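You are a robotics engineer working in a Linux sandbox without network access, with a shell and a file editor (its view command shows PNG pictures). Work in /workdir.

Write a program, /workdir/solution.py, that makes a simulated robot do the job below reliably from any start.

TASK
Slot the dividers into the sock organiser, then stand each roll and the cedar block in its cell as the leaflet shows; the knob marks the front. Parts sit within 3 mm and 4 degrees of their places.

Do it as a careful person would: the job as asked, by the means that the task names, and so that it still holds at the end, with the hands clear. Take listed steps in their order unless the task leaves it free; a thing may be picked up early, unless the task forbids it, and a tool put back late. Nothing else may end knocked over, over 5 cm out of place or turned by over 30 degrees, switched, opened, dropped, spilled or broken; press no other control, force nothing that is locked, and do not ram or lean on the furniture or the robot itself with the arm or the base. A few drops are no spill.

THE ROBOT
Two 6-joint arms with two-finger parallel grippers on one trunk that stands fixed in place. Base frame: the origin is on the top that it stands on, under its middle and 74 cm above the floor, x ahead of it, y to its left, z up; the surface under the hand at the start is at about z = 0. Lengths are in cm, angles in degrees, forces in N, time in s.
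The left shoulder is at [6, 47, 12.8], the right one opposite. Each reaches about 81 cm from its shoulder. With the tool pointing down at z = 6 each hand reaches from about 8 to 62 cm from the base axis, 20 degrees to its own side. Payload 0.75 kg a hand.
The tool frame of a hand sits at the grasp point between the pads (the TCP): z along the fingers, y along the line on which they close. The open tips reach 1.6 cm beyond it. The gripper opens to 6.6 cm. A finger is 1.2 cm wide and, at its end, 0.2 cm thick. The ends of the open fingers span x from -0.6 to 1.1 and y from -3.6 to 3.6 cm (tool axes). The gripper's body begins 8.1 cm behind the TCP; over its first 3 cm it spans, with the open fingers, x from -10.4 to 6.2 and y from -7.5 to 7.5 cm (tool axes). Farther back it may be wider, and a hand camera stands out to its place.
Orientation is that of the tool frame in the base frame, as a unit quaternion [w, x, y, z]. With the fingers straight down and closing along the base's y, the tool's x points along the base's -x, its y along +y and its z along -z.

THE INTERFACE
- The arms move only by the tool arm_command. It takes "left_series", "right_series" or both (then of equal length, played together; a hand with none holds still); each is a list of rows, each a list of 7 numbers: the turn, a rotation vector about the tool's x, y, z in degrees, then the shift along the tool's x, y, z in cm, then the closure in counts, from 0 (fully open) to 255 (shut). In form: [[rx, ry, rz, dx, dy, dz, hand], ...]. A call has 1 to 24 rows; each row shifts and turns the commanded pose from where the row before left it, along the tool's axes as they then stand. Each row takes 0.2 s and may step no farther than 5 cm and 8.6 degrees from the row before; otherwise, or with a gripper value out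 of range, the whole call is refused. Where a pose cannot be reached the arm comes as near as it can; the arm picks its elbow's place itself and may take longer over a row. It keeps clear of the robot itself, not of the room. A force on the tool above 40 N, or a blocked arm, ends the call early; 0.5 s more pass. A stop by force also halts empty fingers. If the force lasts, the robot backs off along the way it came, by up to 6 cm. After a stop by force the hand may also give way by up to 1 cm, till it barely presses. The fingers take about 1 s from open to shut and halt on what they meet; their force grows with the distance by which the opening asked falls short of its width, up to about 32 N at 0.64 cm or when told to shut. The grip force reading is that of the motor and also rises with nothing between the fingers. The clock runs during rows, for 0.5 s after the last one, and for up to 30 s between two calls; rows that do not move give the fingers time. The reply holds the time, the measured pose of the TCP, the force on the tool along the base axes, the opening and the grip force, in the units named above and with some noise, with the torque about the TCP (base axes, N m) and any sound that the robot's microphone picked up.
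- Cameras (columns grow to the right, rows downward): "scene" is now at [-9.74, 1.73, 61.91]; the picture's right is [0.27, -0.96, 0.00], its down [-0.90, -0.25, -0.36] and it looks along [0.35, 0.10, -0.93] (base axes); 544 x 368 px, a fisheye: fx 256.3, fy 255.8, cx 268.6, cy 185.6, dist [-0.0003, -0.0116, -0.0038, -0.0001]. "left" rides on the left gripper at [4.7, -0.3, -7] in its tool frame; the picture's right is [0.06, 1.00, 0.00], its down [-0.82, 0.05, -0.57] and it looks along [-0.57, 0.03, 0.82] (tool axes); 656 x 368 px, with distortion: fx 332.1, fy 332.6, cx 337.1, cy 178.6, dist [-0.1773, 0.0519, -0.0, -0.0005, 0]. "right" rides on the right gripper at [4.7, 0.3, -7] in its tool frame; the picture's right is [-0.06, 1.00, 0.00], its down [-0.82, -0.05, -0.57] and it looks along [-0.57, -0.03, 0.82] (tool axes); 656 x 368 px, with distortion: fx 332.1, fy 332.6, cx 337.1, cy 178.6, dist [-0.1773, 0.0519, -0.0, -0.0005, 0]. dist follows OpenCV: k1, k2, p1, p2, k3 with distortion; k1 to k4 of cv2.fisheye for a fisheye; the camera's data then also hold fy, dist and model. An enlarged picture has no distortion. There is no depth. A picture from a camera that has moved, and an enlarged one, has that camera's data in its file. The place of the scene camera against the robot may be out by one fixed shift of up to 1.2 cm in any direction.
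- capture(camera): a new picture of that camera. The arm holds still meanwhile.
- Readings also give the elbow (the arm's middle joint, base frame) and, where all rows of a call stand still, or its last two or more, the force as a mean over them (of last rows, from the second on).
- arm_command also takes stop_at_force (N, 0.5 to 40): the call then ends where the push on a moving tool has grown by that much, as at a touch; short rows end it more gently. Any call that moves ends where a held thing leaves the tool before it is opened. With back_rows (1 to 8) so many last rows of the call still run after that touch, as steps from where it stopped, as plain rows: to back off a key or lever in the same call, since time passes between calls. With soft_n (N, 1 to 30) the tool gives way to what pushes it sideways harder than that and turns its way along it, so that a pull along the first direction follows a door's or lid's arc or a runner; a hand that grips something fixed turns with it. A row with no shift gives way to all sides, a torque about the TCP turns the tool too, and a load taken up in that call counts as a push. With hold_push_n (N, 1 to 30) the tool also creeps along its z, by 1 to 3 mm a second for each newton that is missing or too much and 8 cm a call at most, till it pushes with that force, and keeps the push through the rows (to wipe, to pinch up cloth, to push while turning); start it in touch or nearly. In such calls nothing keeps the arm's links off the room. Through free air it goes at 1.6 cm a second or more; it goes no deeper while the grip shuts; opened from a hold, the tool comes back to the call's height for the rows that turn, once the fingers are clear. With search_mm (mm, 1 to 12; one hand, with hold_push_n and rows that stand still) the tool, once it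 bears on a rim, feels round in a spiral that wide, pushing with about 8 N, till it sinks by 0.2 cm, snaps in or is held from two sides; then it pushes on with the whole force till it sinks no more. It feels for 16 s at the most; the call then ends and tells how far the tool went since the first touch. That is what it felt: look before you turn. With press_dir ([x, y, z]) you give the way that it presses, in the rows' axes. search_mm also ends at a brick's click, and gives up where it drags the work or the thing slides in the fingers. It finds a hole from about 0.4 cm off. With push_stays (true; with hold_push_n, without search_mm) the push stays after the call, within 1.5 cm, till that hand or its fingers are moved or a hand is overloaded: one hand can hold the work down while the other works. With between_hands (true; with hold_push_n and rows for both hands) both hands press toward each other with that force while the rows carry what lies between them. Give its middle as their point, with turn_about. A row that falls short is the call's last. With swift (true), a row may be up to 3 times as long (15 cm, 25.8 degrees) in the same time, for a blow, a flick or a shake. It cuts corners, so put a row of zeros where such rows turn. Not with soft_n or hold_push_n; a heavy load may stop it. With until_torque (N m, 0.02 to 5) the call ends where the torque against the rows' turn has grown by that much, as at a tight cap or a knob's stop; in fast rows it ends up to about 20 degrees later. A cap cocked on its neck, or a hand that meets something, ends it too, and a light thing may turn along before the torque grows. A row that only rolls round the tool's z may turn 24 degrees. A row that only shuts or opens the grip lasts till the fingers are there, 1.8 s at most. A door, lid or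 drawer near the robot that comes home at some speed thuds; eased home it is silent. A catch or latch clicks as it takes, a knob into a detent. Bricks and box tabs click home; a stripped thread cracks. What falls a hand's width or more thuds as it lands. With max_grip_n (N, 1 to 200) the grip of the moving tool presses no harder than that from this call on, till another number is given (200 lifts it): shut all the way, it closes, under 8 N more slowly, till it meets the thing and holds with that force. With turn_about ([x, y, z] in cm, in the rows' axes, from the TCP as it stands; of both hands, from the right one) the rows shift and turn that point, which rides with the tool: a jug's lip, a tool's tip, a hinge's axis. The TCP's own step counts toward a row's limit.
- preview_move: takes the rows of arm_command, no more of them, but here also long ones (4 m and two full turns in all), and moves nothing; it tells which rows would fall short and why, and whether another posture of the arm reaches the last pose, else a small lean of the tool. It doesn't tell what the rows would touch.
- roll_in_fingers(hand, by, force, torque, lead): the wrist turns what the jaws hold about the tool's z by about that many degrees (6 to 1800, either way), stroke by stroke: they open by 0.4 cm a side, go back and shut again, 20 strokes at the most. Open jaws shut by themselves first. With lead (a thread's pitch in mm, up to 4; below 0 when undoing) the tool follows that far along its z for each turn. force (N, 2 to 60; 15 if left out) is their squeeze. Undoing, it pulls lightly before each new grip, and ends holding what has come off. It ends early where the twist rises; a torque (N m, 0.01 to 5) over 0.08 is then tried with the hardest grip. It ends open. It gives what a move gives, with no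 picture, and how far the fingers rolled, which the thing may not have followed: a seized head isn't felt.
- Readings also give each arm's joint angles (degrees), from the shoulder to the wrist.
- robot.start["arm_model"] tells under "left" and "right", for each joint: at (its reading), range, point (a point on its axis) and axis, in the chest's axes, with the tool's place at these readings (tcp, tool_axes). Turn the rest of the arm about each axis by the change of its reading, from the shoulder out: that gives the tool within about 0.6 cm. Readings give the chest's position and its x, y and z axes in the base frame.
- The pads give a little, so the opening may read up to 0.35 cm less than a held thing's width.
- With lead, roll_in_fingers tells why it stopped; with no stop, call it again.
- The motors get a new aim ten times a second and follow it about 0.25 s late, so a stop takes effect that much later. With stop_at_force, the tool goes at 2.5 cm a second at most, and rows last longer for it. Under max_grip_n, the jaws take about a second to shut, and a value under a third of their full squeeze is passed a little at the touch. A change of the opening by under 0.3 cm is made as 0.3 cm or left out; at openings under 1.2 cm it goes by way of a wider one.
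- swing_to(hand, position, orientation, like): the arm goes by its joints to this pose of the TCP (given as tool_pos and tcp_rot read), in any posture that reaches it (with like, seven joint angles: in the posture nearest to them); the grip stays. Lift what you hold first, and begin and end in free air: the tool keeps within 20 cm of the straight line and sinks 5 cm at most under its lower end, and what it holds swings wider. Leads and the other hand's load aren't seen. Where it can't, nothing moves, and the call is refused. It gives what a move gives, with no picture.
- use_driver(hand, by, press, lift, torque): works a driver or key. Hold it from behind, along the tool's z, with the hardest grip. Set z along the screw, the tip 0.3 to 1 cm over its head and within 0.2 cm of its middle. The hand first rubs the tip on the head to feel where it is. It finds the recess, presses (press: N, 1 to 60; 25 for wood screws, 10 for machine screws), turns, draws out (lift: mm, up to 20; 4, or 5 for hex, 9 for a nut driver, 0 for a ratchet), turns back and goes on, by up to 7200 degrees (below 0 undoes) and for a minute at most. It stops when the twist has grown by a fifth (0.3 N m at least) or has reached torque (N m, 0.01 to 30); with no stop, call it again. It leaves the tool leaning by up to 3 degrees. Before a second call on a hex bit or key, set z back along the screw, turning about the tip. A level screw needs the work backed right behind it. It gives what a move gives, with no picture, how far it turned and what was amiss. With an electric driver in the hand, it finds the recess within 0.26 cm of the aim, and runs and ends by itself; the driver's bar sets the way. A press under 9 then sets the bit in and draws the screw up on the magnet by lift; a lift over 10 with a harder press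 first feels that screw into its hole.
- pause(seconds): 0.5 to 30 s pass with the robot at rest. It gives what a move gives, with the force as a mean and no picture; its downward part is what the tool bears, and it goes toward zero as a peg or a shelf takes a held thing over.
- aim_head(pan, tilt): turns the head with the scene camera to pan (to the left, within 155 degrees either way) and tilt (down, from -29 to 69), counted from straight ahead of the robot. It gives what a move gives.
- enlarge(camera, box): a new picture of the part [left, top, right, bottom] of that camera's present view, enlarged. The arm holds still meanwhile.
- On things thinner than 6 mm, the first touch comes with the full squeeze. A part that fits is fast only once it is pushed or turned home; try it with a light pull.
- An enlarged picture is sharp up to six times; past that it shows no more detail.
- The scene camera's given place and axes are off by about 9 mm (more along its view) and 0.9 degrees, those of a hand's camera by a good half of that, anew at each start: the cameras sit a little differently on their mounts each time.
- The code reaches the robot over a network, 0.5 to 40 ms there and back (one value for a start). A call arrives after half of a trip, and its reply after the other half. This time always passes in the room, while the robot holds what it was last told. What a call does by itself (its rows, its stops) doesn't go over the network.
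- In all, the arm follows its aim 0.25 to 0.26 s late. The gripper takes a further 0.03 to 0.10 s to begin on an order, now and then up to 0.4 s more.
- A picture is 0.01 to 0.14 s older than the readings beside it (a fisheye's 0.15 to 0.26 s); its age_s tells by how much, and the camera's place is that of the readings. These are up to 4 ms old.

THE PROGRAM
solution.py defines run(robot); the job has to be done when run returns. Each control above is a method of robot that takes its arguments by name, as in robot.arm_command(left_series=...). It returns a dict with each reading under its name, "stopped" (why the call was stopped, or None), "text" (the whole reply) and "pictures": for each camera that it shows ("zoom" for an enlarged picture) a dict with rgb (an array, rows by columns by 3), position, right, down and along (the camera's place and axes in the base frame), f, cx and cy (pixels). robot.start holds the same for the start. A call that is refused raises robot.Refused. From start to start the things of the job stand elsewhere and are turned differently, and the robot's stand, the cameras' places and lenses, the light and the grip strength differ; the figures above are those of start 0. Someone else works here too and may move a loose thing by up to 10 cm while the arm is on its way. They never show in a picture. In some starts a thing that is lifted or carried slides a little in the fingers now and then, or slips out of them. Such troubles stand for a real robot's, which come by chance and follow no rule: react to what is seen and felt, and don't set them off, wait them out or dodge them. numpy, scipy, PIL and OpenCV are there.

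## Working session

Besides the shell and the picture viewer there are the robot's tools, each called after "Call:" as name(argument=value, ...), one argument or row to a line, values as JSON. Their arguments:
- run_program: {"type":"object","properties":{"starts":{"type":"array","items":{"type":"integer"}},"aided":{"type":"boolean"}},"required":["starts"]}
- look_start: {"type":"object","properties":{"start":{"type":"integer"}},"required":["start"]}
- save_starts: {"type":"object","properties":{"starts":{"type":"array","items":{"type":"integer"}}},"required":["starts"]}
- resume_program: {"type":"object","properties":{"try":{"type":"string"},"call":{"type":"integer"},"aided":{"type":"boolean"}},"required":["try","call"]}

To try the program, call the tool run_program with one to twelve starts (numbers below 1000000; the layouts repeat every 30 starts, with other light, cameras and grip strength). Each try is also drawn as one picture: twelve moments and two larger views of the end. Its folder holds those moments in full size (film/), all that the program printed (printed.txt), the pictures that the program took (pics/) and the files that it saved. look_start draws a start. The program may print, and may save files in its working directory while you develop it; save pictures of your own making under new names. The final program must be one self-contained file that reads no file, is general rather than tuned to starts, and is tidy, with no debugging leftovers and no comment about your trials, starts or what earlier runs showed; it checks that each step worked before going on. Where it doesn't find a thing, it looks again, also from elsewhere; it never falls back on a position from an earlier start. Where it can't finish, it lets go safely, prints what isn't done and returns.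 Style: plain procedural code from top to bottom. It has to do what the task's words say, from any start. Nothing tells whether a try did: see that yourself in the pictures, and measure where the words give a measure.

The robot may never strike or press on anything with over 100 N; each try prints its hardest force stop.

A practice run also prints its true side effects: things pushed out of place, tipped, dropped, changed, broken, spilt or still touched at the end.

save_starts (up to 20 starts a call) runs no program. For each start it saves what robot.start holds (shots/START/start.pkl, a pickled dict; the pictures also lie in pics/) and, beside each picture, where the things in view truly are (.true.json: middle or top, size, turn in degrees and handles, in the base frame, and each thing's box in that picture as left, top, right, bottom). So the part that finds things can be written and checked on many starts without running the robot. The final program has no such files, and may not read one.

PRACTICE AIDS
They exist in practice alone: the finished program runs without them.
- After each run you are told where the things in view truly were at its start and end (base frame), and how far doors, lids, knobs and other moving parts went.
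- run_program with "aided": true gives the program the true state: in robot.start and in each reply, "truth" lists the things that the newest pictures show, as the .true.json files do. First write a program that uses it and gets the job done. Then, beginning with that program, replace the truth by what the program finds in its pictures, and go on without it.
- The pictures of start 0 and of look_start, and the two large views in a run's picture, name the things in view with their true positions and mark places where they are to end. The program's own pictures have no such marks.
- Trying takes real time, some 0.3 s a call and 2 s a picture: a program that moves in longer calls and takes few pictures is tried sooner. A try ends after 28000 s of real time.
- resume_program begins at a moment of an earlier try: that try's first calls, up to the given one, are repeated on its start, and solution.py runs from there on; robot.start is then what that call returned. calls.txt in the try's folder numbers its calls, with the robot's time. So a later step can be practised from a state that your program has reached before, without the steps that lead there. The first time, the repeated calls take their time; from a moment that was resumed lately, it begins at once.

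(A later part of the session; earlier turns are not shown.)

View /workdir/view/m0.png

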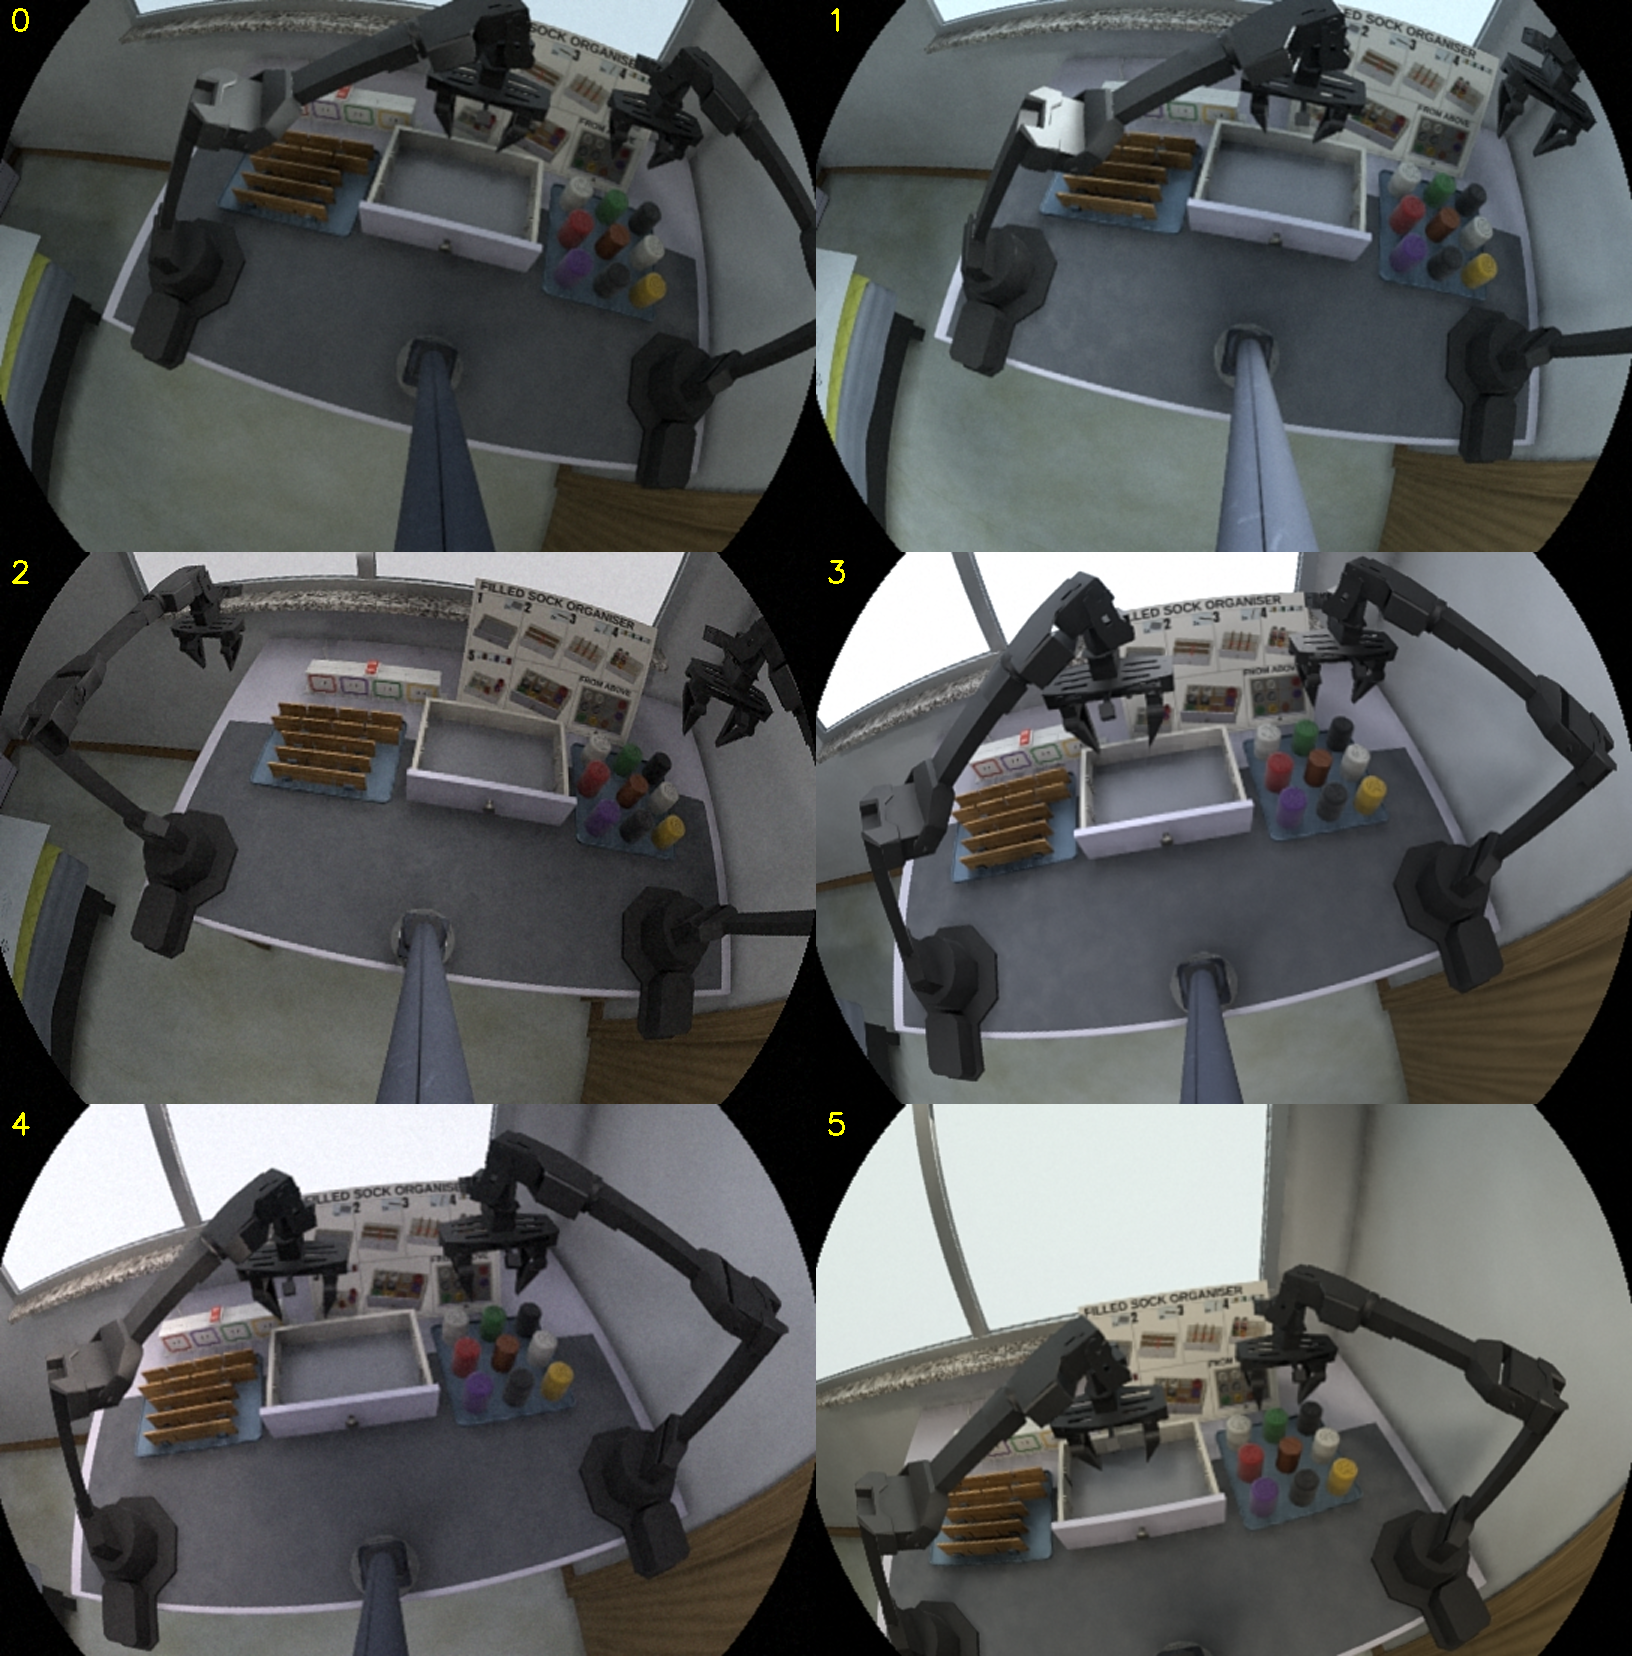

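```bash
cd /workdir; cat > dev/base.py <<'E'
import numpy as np, cv2, pickle, json, time
from scipy.spatial.transform import Rotation as Rot

def qrot(q):
    return Rot.from_quat([q[1],q[2],q[3],q[0]]).as_matrix()
def down(yaw, pitch=0.0):
    R0=np.diag([-1.,1.,-1.])
    return Rot.from_euler('z',yaw,degrees=True).as_matrix()@R0@Rot.from_euler('y',pitch,degrees=True).as_matrix()
def pose(r,h):
    return np.array(r[h+'_tool_pos'],float), qrot(r[h+'_tcp_rot'])
def rows_to(p0,R0,p1,R1,grip,step=3.0,ang=7.0):
    rv=Rot.from_matrix(R0.T@R1).as_rotvec(degrees=True)
    n=int(max(1,np.ceil(np.linalg.norm(p1-p0)/step),np.ceil(np.linalg.norm(rv)/ang)))
    rows=[];R=R0
    for i in range(n):
        d=R.T@(p1-p0)/n
        rows.append([*map(float,rv/n),*map(float,d),grip])
        R=R@Rot.from_rotvec(rv/n,degrees=True).as_matrix()
    return rows
E
cat dev/base.py > solution.py; cat >> solution.py <<'E'
def run(robot):
    r=robot.start
    print(r.get('truth'))
    def go(h,p,R,grip=0):
        nonlocal r
        p0,R0=pose(r,h)
        rows=rows_to(p0,R0,np.array(p,float),R,grip)
        for i in range(0,len(rows),24):
            r=robot.arm_command(**{h+'_series':rows[i:i+24]})
        p1,R1=pose(r,h)
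        print(h,p,'->',p1,np.round(Rot.from_matrix(R.T@R1).as_rotvec(degrees=True),2),r['stopped'],r[h+'_joint angles'],list(r.get('pictures',{}).keys()))
    go('left',[25,45,28],down(0))
    print(r['text'])
    go('right',[25,-40,28],down(0))
    r=robot.aim_head(pan=0,tilt=45)
    print(r['text'])
    c=robot.capture(camera='scene')
    print(c['text'])
    z=robot.enlarge(camera='scene',box=[240,60,440,200])
    print(z['text'],{k:(v if k!='rgb' else v.shape) for k,v in z['pictures']['zoom'].items()})
    z=robot.enlarge(camera='scene',box=[260,80,350,140])
    z=robot.enlarge(camera='scene',box=[330,80,420,140])
    z=robot.enlarge(camera='scene',box=[260,130,350,190])
    z=robot.enlarge(camera='scene',box=[330,130,420,190])
    z=robot.enlarge(camera='scene',box=[190,160,340,270])
    z=robot.enlarge(camera='scene',box=[80,160,230,270])
    z=robot.enlarge(camera='scene',box=[320,160,470,270])
E
```

```text
(no output)
```

Call:
run_program(
  starts=[0],
  aided=true,
)

```text
start 0: the program ran to its end; ended at 7 s after 12 calls; force stops 0; side effects: none; picture: runs/004_start0/film.png
truly, at the start (base frame, cm): sock organiser middle [31.5, 2.0, 4.4], turned -90.0 degrees; long divider middle [37.8, 33.8, 2.9], turned -90.0 degrees; long divider middle [33.8, 33.8, 2.9], turned -90.0 degrees; short divider middle [29.8, 33.8, 2.9], turned -90.0 degrees; short divider middle [25.8, 33.9, 2.9], turned -90.0 degrees; short divider middle [21.8, 33.9, 2.9], turned -90.0 degrees; sock roll middle [30.5, -37.2, 4.0], turned -90.0 degrees; sock roll middle [38.7, -20.8, 4.0], turned -90.0 degrees; sock roll middle [22.3, -29.0, 4.0], turned -90.0 degrees; sock roll middle [38.7, -37.2, 4.0], turned -90.0 degrees; sock roll middle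 [38.7, -29.0, 4.0], turned -90.0 degrees; sock roll middle [22.3, -37.2, 4.0], turned -90.0 degrees; rolled tie middle [30.5, -20.8, 4.2], turned -90.0 degrees; rolled tie middle [22.3, -20.8, 4.2], turned -90.0 degrees; cedar block middle [30.5, -29.0, 3.9], turned -90.0 degrees; sock tray middle [30.5, -29.0, 0.6], turned -90.0 degrees
truly, at the end (base frame, cm): sock organiser middle [31.5, 2.0, 4.4], turned -90.0 degrees; long divider middle [37.8, 33.8, 2.9], turned -90.0 degrees; long divider middle [33.8, 33.8, 2.9], turned -90.0 degrees; short divider middle [29.8, 33.8, 2.9], turned -90.0 degrees; short divider middle [25.8, 33.9, 2.9], turned -90.0 degrees; short divider middle [21.8, 33.9, 2.9], turned -90.0 degrees; sock roll middle [30.5, -37.2, 4.0], turned -90.0 degrees; sock roll middle [38.7, -20.8, 4.0], turned -90.0 degrees; sock roll middle [22.3, -29.0, 4.0], turned -90.0 degrees; sock roll middle [38.7, -37.2, 4.0], turned -90.0 degrees; sock roll middle [38.7, -29.0, 4.0], turned -90.0 degrees; sock roll middle [22.3, -37.2, 4.0], turned -90.0 degrees; rolled tie middle [30.5, -20.8, 4.2], turned -90.0 degrees; rolled tie middle [22.3, -20.8, 4.2], turned -90.0 degrees; cedar block middle [30.5, -29.0, 3.9], turned -90.0 degrees; divider tray middle [29.8, 33.8, 1.0], turned -90.0 degrees
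: -90.0, 'tilt': 0, 'foot_top_z': [0.4, 8.0]}, {'name': 'rolled tie', 'centre': [22.3, -20.8, 4.2], 'size': [5.1, 5.1, 7.6], 'yaw': -90.0, 'tilt': 0, 'foot_top_z': [0.4, 8.0]}, {'name': 'cedar block', 'centre': [30.5, -29.0, 3.9], 'size': [4.7, 4.7, 7.0], 'yaw': -90.0, 'tilt': 0, 'foot_top_z': [0.4, 7.4]}, {'name': 'sock tray', 'centre': [30.5, -29.0, 0.6], 'size': [25.0, 25.0, 1.2], 'yaw': -90.0, 'tilt': 0, 'foot_top_z': [0.0, 1.2]}]
left [25, 45, 28] -> [25.12 45.42 27.83] [ 1.03 -0.34  0.  ] None [3.8, -30.9, 0.0, 109.0, 1.0, 101.6, 3.9] []
time_s: 3.5
left_tool_pos: [25.12, 45.42, 27.83]
left_tcp_rot: [0.003, 0.0, 1.0, -0.009]
left_ft_force: [6.9, -0.2, 4.4]
left_moment: [0.07, -0.39, 0.08]
left_gripper_width: 6.6
left_gripper_force: 0.1
left_joint angles: [3.8, -30.9, 0.0, 109.0, 1.0, 101.6, 3.9]
left_elbow: [-4.31, 47.69, 41.62]
right_tool_pos: [34.49, -23.46, 23.08]
right_tcp_rot: [-0.005, -0.002, 1.0, -0.004]
right_ft_force: [-0.5, 0.4, 1.2]
right_moment: [-0.14, 0.1, -0.02]
right_gripper_width: 6.6
right_gripper_force: 0.1
right_joint angles: [39.5, 2.4, 0.0, 86.5, 0.1, 91.8, 39.3]
right_elbow: [11.61, -42.4, 42.51]
left joints allow a turn about the tool's z of: [170.0, -170.0]
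chest position: [-0.01, -0.01, 12.81]
chest axes: [[1.0, 0.0, 0.0], [0.0, 1.0, 0.0], [0.0, 0.0, 1.0]]
head pan, tilt: [15.5, 68.8]
right [25, -40, 28] -> [ 25.41 -39.82  27.94] [-0.34 -0.11  0.11] None [20.1, -27.9, 0.0, 106.7, 0.3, 101.1, 20.2] []
time_s: 6.8
left_tool_pos: [25.03, 45.44, 27.81]
left_tcp_rot: [0.002, 0.001, 1.0, -0.009]
left_ft_force: [5.2, -0.8, 3.6]
left_moment: [0.06, -0.3, 0.04]
left_gripper_width: 6.6
left_gripper_force: 0.0
left_joint angles: [3.6, -30.9, 0.0, 109.1, 1.0, 101.7, 3.7]
left_elbow: [-4.31, 47.69, 41.62]
right_tool_pos: [25.26, -39.88, 27.96]
right_tcp_rot: [0.001, 0.001, 1.0, 0.003]
right_ft_force: [5.6, 2.5, 6.9]
right_moment: [-0.03, 0.33, 0.02]
right_gripper_width: 6.6
right_gripper_force: 0.0
right_joint angles: [20.1, -28.2, 0.0, 106.9, 0.3, 101.1, 20.2]
right_elbow: [-2.39, -50.1, 42.11]
chest position: [-0.01, -0.01, 12.81]
chest axes: [[1.0, 0.0, 0.0], [0.0, 1.0, 0.0], [0.0, 0.0, 1.0]]
head pan, tilt: [-0.1, 45.1]
taken
2.09 times; it has an f, cx and cy of its own {'position': array([-6.120e+00, -2.000e-02,  6.534e+01]), 'right': array([-0.0017, -1.    ,  0.    ]), 'down': array([-0.7079,  0.0012, -0.7063]), 'along': array([ 0.7063, -0.0012, -0.7079]), 'f': 536.8, 'cx': 65.5, 'cy': 429.6, 'age_s': 0.194, 'rgb': (544, 544, 3)}
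```

```bash
cd /workdir; ls -R runs/004_start0; cat runs/004_start0/calls.txt; python3 -c "
import cv2,glob,numpy as np
fs=sorted(glob.glob('runs/004_start0/pics/*.png'))
for f in fs: print(f,cv2.imread(f).shape)
"
```

```text
runs/004_start0:
calls.txt
film
film.png
pics
printed.txt
solution.py

runs/004_start0/film:
00_0s.png
01_0s.png
02_5s.png
03_5s.png
04_5s.png
05_5s.png
06_7s.png
07_7s.png
08_7s.png
09_7s.png
10_7s.png
11_7s.png

runs/004_start0/pics:
000_left.json
000_left.png
000_right.json
000_right.png
000_scene.json
000_scene.png
005_scene.json
005_scene.png
006_zoom.json
006_zoom.png
007_zoom.json
007_zoom.png
008_zoom.json
008_zoom.png
009_zoom.json
009_zoom.png
010_zoom.json
010_zoom.png
011_zoom.json
011_zoom.png
012_zoom.json
012_zoom.png
013_zoom.json
013_zoom.png
1 3.5 s arm_command
2 5.5 s arm_command
3 6.8 s aim_head
4 6.8 s capture
5 6.8 s enlarge
6 6.8 s enlarge
7 6.8 s enlarge
8 6.8 s enlarge
9 6.9 s enlarge
10 6.9 s enlarge
11 6.9 s enlarge
12 7.0 s enlarge
runs/004_start0/pics/000_left.png (368, 656, 3)
runs/004_start0/pics/000_right.png (368, 656, 3)
runs/004_start0/pics/000_scene.png (368, 544, 3)
runs/004_start0/pics/005_scene.png (368, 544, 3)
runs/004_start0/pics/006_zoom.png (544, 544, 3)
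runs/004_start0/pics/007_zoom.png (544, 544, 3)
runs/004_start0/pics/008_zoom.png (544, 544, 3)
runs/004_start0/pics/009_zoom.png (544, 544, 3)
runs/004_start0/pics/010_zoom.png (544, 544, 3)
runs/004_start0/pics/011_zoom.png (544, 544, 3)
runs/004_start0/pics/012_zoom.png (544, 544, 3)
runs/004_start0/pics/013_zoom.png (544, 544, 3)
```

View /workdir/runs/004_start0/film.png

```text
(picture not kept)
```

```bash
cd /workdir; cat > dev/grid.py <<'E'
import sys,cv2,numpy as np
out=sys.argv[1]; cols=int(sys.argv[2]); sc=float(sys.argv[3]); fs=sys.argv[4:]
ims=[cv2.imread(f) for f in fs]
ims=[cv2.resize(i,None,fx=sc,fy=sc,interpolation=cv2.INTER_CUBIC if sc>1 else cv2.INTER_AREA) for i in ims]
H=max(i.shape[0] for i in ims);W=max(i.shape[1] for i in ims)
rows=(len(ims)+cols-1)//cols
G=np.zeros((rows*H,cols*W,3),np.uint8)
for k,i in enumerate(ims):
    cv2.putText(i,fs[k].split('/')[-1][:-4],(4,14),0,0.45,(0,255,255),1)
    G[k//cols*H:k//cols*H+i.shape[0],k%cols*W:k%cols*W+i.shape[1]]=i
cv2.imwrite(out,G)
E
python3 dev/grid.py view/a.png 3 1 runs/004_start0/pics/0{06,09,10,11,12,13}_zoom.png; cat runs/004_start0/pics/01[01]_zoom.json
```

```text
{"position": [-6.12, -0.02, 65.34], "right": [-0.0017, -1.0, 0.0], "down": [-0.7078, 0.0012, -0.7064], "along": [0.7064, -0.0012, -0.7078], "f": 1232.5, "cx": -301.0, "cy": 415.2, "age_s": 0.184}{"position": [-6.12, -0.02, 65.34], "right": [-0.0017, -1.0, 0.0], "down": [-0.7078, 0.0012, -0.7064], "along": [0.7064, -0.0012, -0.7078], "f": 868.0, "cx": 285.8, "cy": 163.0, "age_s": 0.18}
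```

View /workdir/view/a.png

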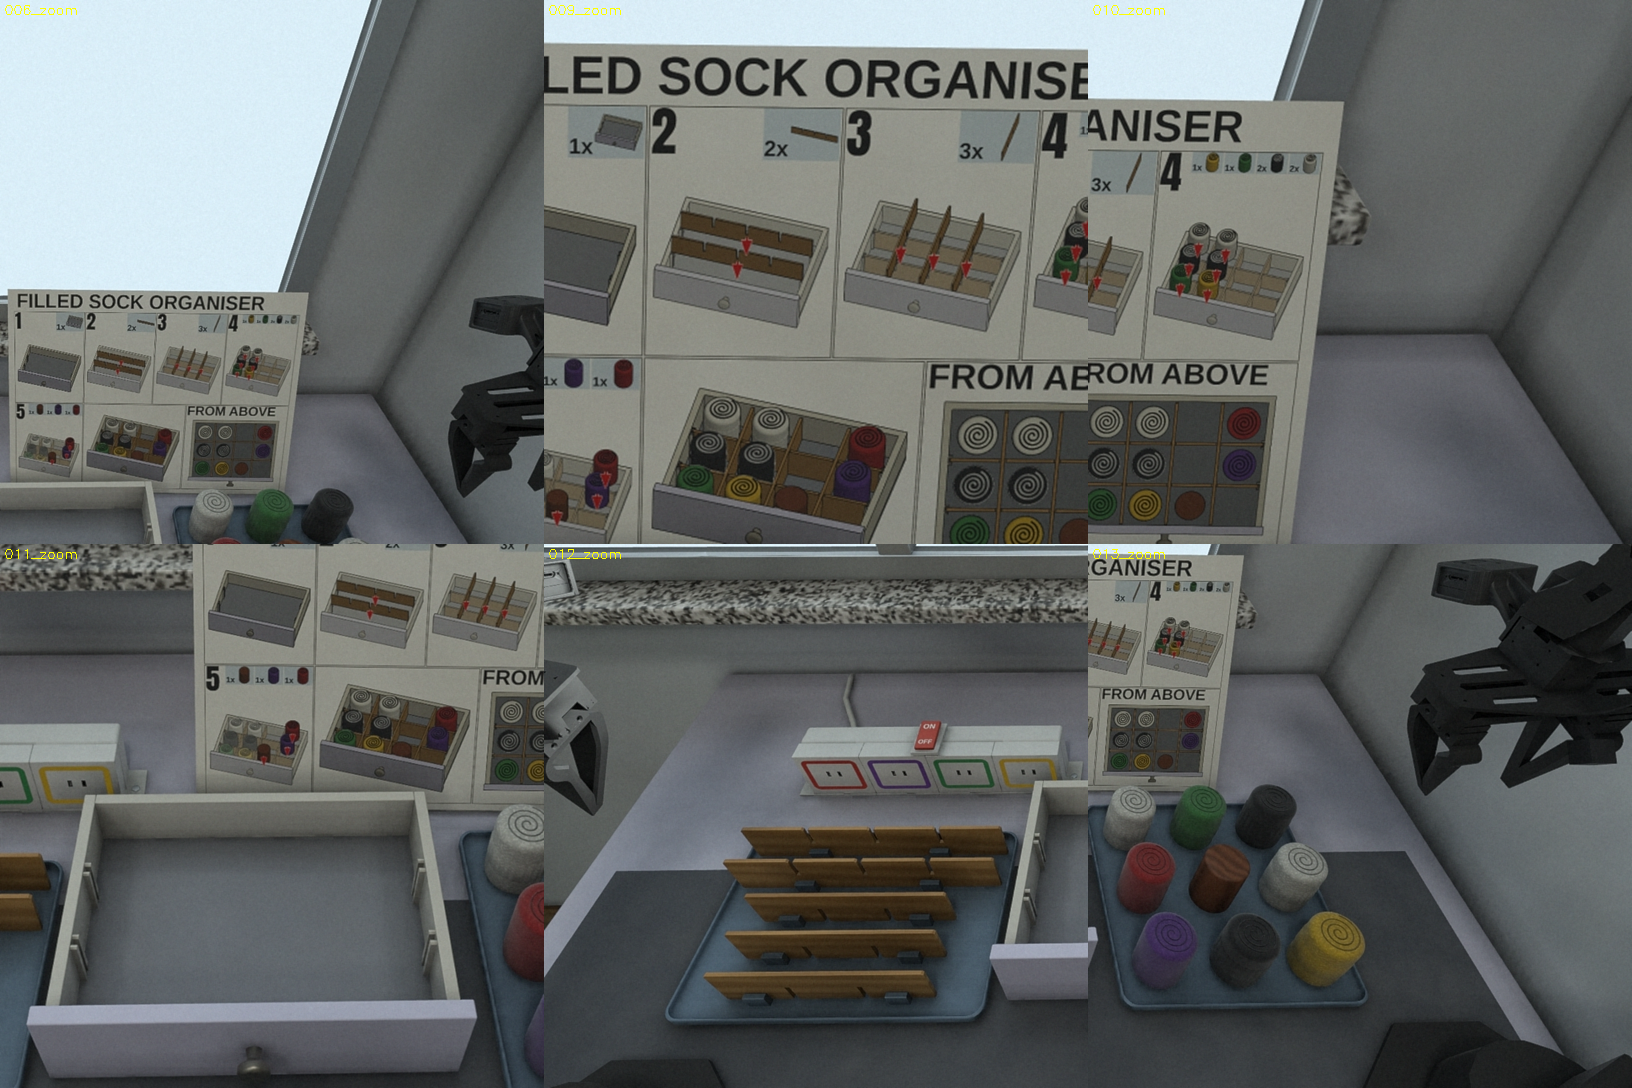

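```bash
cd /workdir; cat dev/base.py > solution.py; cat >> solution.py <<'E'
def run(robot):
    r=robot.start
    log=[]
    def go(h,p,R,grip=0):
        nonlocal r
        p0,R0=pose(r,h)
        rows=rows_to(p0,R0,np.array(p,float),R,grip)
        for i in range(0,len(rows),24):
            r=robot.arm_command(**{h+'_series':rows[i:i+24]})
        r=robot.pause(seconds=0.5)
        p1,R1=pose(r,h)
        print(h,p,'->',p1,np.round(Rot.from_matrix(R.T@R1).as_rotvec(degrees=True),2),r['stopped'],r[h+'_joint angles'],r[h+'_ft_force'])
    def zoom_at(cam,c,P,half):
        pic=c['pictures'][cam]
        R=np.array([pic['right'],pic['down'],pic['along']])
        q=R@(np.array(P)-pic['position'])
        K=np.array([[pic['f'],0,pic['cx']],[0,pic['fy'],pic['cy']],[0,0,1]])
        if pic['model']=='fisheye':
            u=cv2.fisheye.projectPoints(q.reshape(1,1,3),np.zeros(3),np.zeros(3),K,np.array(pic['dist']))[0].ravel()
        else:
            u=cv2.projectPoints(q.reshape(1,1,3),np.zeros(3),np.zeros(3),K,np.array(pic['dist']))[0].ravel()
        H,W=pic['rgb'].shape[:2]
        u=np.clip(u,half,[W-half,H-half])
        z=robot.enlarge(camera=cam,box=[int(u[0]-half),int(u[1]-half),int(u[0]+half),int(u[1]+half)])
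        print(z['text'],z['pictures']['zoom']['rgb'].shape)
    go('left',[30,34,16],down(90))
    c=robot.capture(camera='left')
    zoom_at('left',c,[37.8,40.8,4],60)
    go('left',[38,34,14],down(0))
    c=robot.capture(camera='left')
    zoom_at('left',c,[37.8,33.8,4],60)
    go('left',[25,26,10],down(0,-20))
    c=robot.capture(camera='left')
    go('left',[14,34,8],down(0,20))
    c=robot.capture(camera='left')
    zoom_at('left',c,[21.8,37.2,2],60)
    go('left',[25,40,25],down(0))
    go('right',[32,-2,20],down(-90))
    c=robot.capture(camera='right')
    zoom_at('right',c,[35.8,-12,5],60)
    go('right',[32,-2,13],down(-90))
    c=robot.capture(camera='right')
    zoom_at('right',c,[35.8,-12,5],60)
    zoom_at('right',c,[29.2,-12,5],60)
    go('right',[32,-2,20],down(0))
    go('right',[32,2,32],down(0,-30))
    c=robot.capture(camera='right')
    z=robot.enlarge(camera='right',box=[0,0,656,368])
    print(z['text'],z['pictures']['zoom']['rgb'].shape)
E
python3 - <<'E'
import sys; sys.path.insert(0,'/workdir/dev')
from base import *
print(down(90)); print(down(0,20))
E
```

```text
[[-2.22044605e-16 -1.00000000e+00  0.00000000e+00]
 [-1.00000000e+00  2.22044605e-16  0.00000000e+00]
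 [ 0.00000000e+00  0.00000000e+00 -1.00000000e+00]]
[[-0.93969262  0.         -0.34202014]
 [ 0.          1.          0.        ]
 [ 0.34202014  0.         -0.93969262]]
```

```bash
cd /workdir; python3 - <<'E'
s=open('solution.py').read()
s=s.replace("go('left',[25,26,10],down(0,-20))","go('left',[33,30,11],down(0,-20))")
s=s.replace("go('left',[14,34,8],down(0,20))","go('left',[22,30,11],down(0,-5))")
s=s.replace("down(0,-30)","down(0,30)").replace("[32,2,32]","[24,2,26]")
open('solution.py','w').write(s)
E
```

```text
(no output)
```

Call:
run_program(
  starts=[0],
)

```text
start 0: the program ran to its end; ended at 28 s after 32 calls; force stops 0; side effects: none; picture: runs/005_start0/film.png
truly, at the start (base frame, cm): sock organiser middle [31.5, 2.0, 4.4], turned -90.0 degrees; long divider middle [37.8, 33.8, 2.9], turned -90.0 degrees; long divider middle [33.8, 33.8, 2.9], turned -90.0 degrees; short divider middle [29.8, 33.8, 2.9], turned -90.0 degrees; short divider middle [25.8, 33.9, 2.9], turned -90.0 degrees; short divider middle [21.8, 33.9, 2.9], turned -90.0 degrees; sock roll middle [30.5, -37.2, 4.0], turned -90.0 degrees; sock roll middle [38.7, -20.8, 4.0], turned -90.0 degrees; sock roll middle [22.3, -29.0, 4.0], turned -90.0 degrees; sock roll middle [38.7, -37.2, 4.0], turned -90.0 degrees; sock roll middle [38.7, -29.0, 4.0], turned -90.0 degrees; sock roll middle [22.3, -37.2, 4.0], turned -90.0 degrees; rolled tie middle [30.5, -20.8, 4.2], turned -90.0 degrees; rolled tie middle [22.3, -20.8, 4.2], turned -90.0 degrees; cedar block middle [30.5, -29.0, 3.9], turned -90.0 degrees; sock tray middle [30.5, -29.0, 0.6], turned -90.0 degrees
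truly, at the end (base frame, cm): sock organiser middle [31.5, 2.0, 4.4], turned -90.0 degrees; long divider middle [37.8, 33.8, 2.9], turned -90.0 degrees; long divider middle [33.8, 33.8, 2.9], turned -90.0 degrees; short divider middle [29.8, 33.8, 2.9], turned -90.0 degrees; short divider middle [25.8, 33.9, 2.9], turned -90.0 degrees; short divider middle [21.8, 33.9, 2.9], turned -90.0 degrees; sock roll middle [30.5, -37.2, 4.0], turned -90.0 degrees; sock roll middle [38.7, -20.8, 4.0], turned -90.0 degrees; sock roll middle [22.3, -29.0, 4.0], turned -90.0 degrees; sock roll middle [38.7, -37.2, 4.0], turned -90.0 degrees; sock roll middle [38.7, -29.0, 4.0], turned -90.0 degrees; sock roll middle [22.3, -37.2, 4.0], turned -90.0 degrees; rolled tie middle [30.5, -20.8, 4.2], turned -90.0 degrees; rolled tie middle [22.3, -20.8, 4.2], turned -90.0 degrees; cedar block middle [30.5, -29.0, 3.9], turned -90.0 degrees; divider tray middle [29.8, 33.8, 1.0], turned -90.0 degrees
truly, parts that move: socket bar switch turns from -6 (shut) to 6 (open) degrees: -6 at the start, -6 to -6 on the way, -6 at the end
left [30, 34, 16] -> [30.05 34.07 15.98] [-0.49  0.65  0.4 ] None [27.7, -14.4, 0.0, 118.7, 0.8, 75.9, 117.0] [9.0, -4.8, 3.4]
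2.92 times; it has an f, cx and cy of its own (373, 656, 3)
left [38, 34, 14] -> [37.48 33.9  13.96] [ 0.11  0.11 -0.69] None [22.5, -0.8, 0.0, 108.2, 0.1, 72.7, 23.2] [-8.8, 2.8, -1.6]
2.89 times; it has an f, cx and cy of its own (373, 656, 3)
left [33, 30, 11] -> [33.44 30.24 10.89] [-0.34 -0.15  0.06] None [39.4, -11.3, 0.0, 128.5, -17.3, 48.6, 49.2] [8.2, -7.0, 0.4]
left [22, 30, 11] -> [22.23 29.9  11.13] [ 0.12 -0.62  0.22] None [50.0, -21.2, 0.0, 134.6, -4.7, 63.0, 51.8] [6.5, -6.5, 0.0]
2.62 times; it has an f, cx and cy of its own (373, 656, 3)
left [25, 40, 25] -> [24.68 40.13 24.62] [0.23 0.46 0.11] None [19.8, -29.9, 0.0, 114.5, 0.4, 95.9, 19.8] [-3.6, 1.2, -7.3]
right [32, -2, 20] -> [31.95 -2.15 19.92] [-0.08 -0.41 -0.16] None [60.0, 36.5, 0.0, 40.9, -0.3, 102.9, 149.8] [-11.1, -19.8, -8.8]
3.03 times; it has an f, cx and cy of its own (373, 656, 3)
right [32, -2, 13] -> [32.1  -1.86 12.06] [ 0.24 -1.22 -0.16] None [60.1, 36.4, 0.0, 56.3, -0.3, 88.4, 149.9] [11.7, 20.7, 2.8]
2.95 times; it has an f, cx and cy of its own (373, 656, 3)
2.98 times; it has an f, cx and cy of its own (373, 656, 3)
right [32, -2, 20] -> [31.87 -2.02 20.38] [-0.57 -0.23  0.46] None [60.0, 35.9, 0.0, 41.1, 0.2, 102.3, 60.5] [2.0, 3.0, 0.4]
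right [24, 2, 26] -> [29.56 -0.93 22.61] [ -0.97 -21.4   -0.38] None [59.8, 48.4, 0.0, 13.6, 9.3, 121.2, 64.3] [-2.4, -4.6, -0.5]
0.85 times; it has an f, cx and cy of its own (373, 656, 3)
```

```bash
cd /workdir; ls runs/005_start0/pics/*.png | tail -n +4 | tr '\n' ' '; python3 dev/grid.py view/a.png 2 1.25 $(ls runs/005_start0/pics/*.png | tail -n +4 | head -8); python3 dev/grid.py view/b.png 2 1.25 $(ls runs/005_start0/pics/*.png | tail -n +11)
```

```text
runs/005_start0/pics/003_left.png runs/005_start0/pics/004_zoom.png runs/005_start0/pics/008_left.png runs/005_start0/pics/009_zoom.png runs/005_start0/pics/012_left.png runs/005_start0/pics/016_left.png runs/005_start0/pics/017_zoom.png runs/005_start0/pics/023_right.png runs/005_start0/pics/024_zoom.png runs/005_start0/pics/027_right.png runs/005_start0/pics/028_zoom.png runs/005_start0/pics/029_zoom.png runs/005_start0/pics/035_right.png runs/005_start0/pics/036_zoom.png 
```

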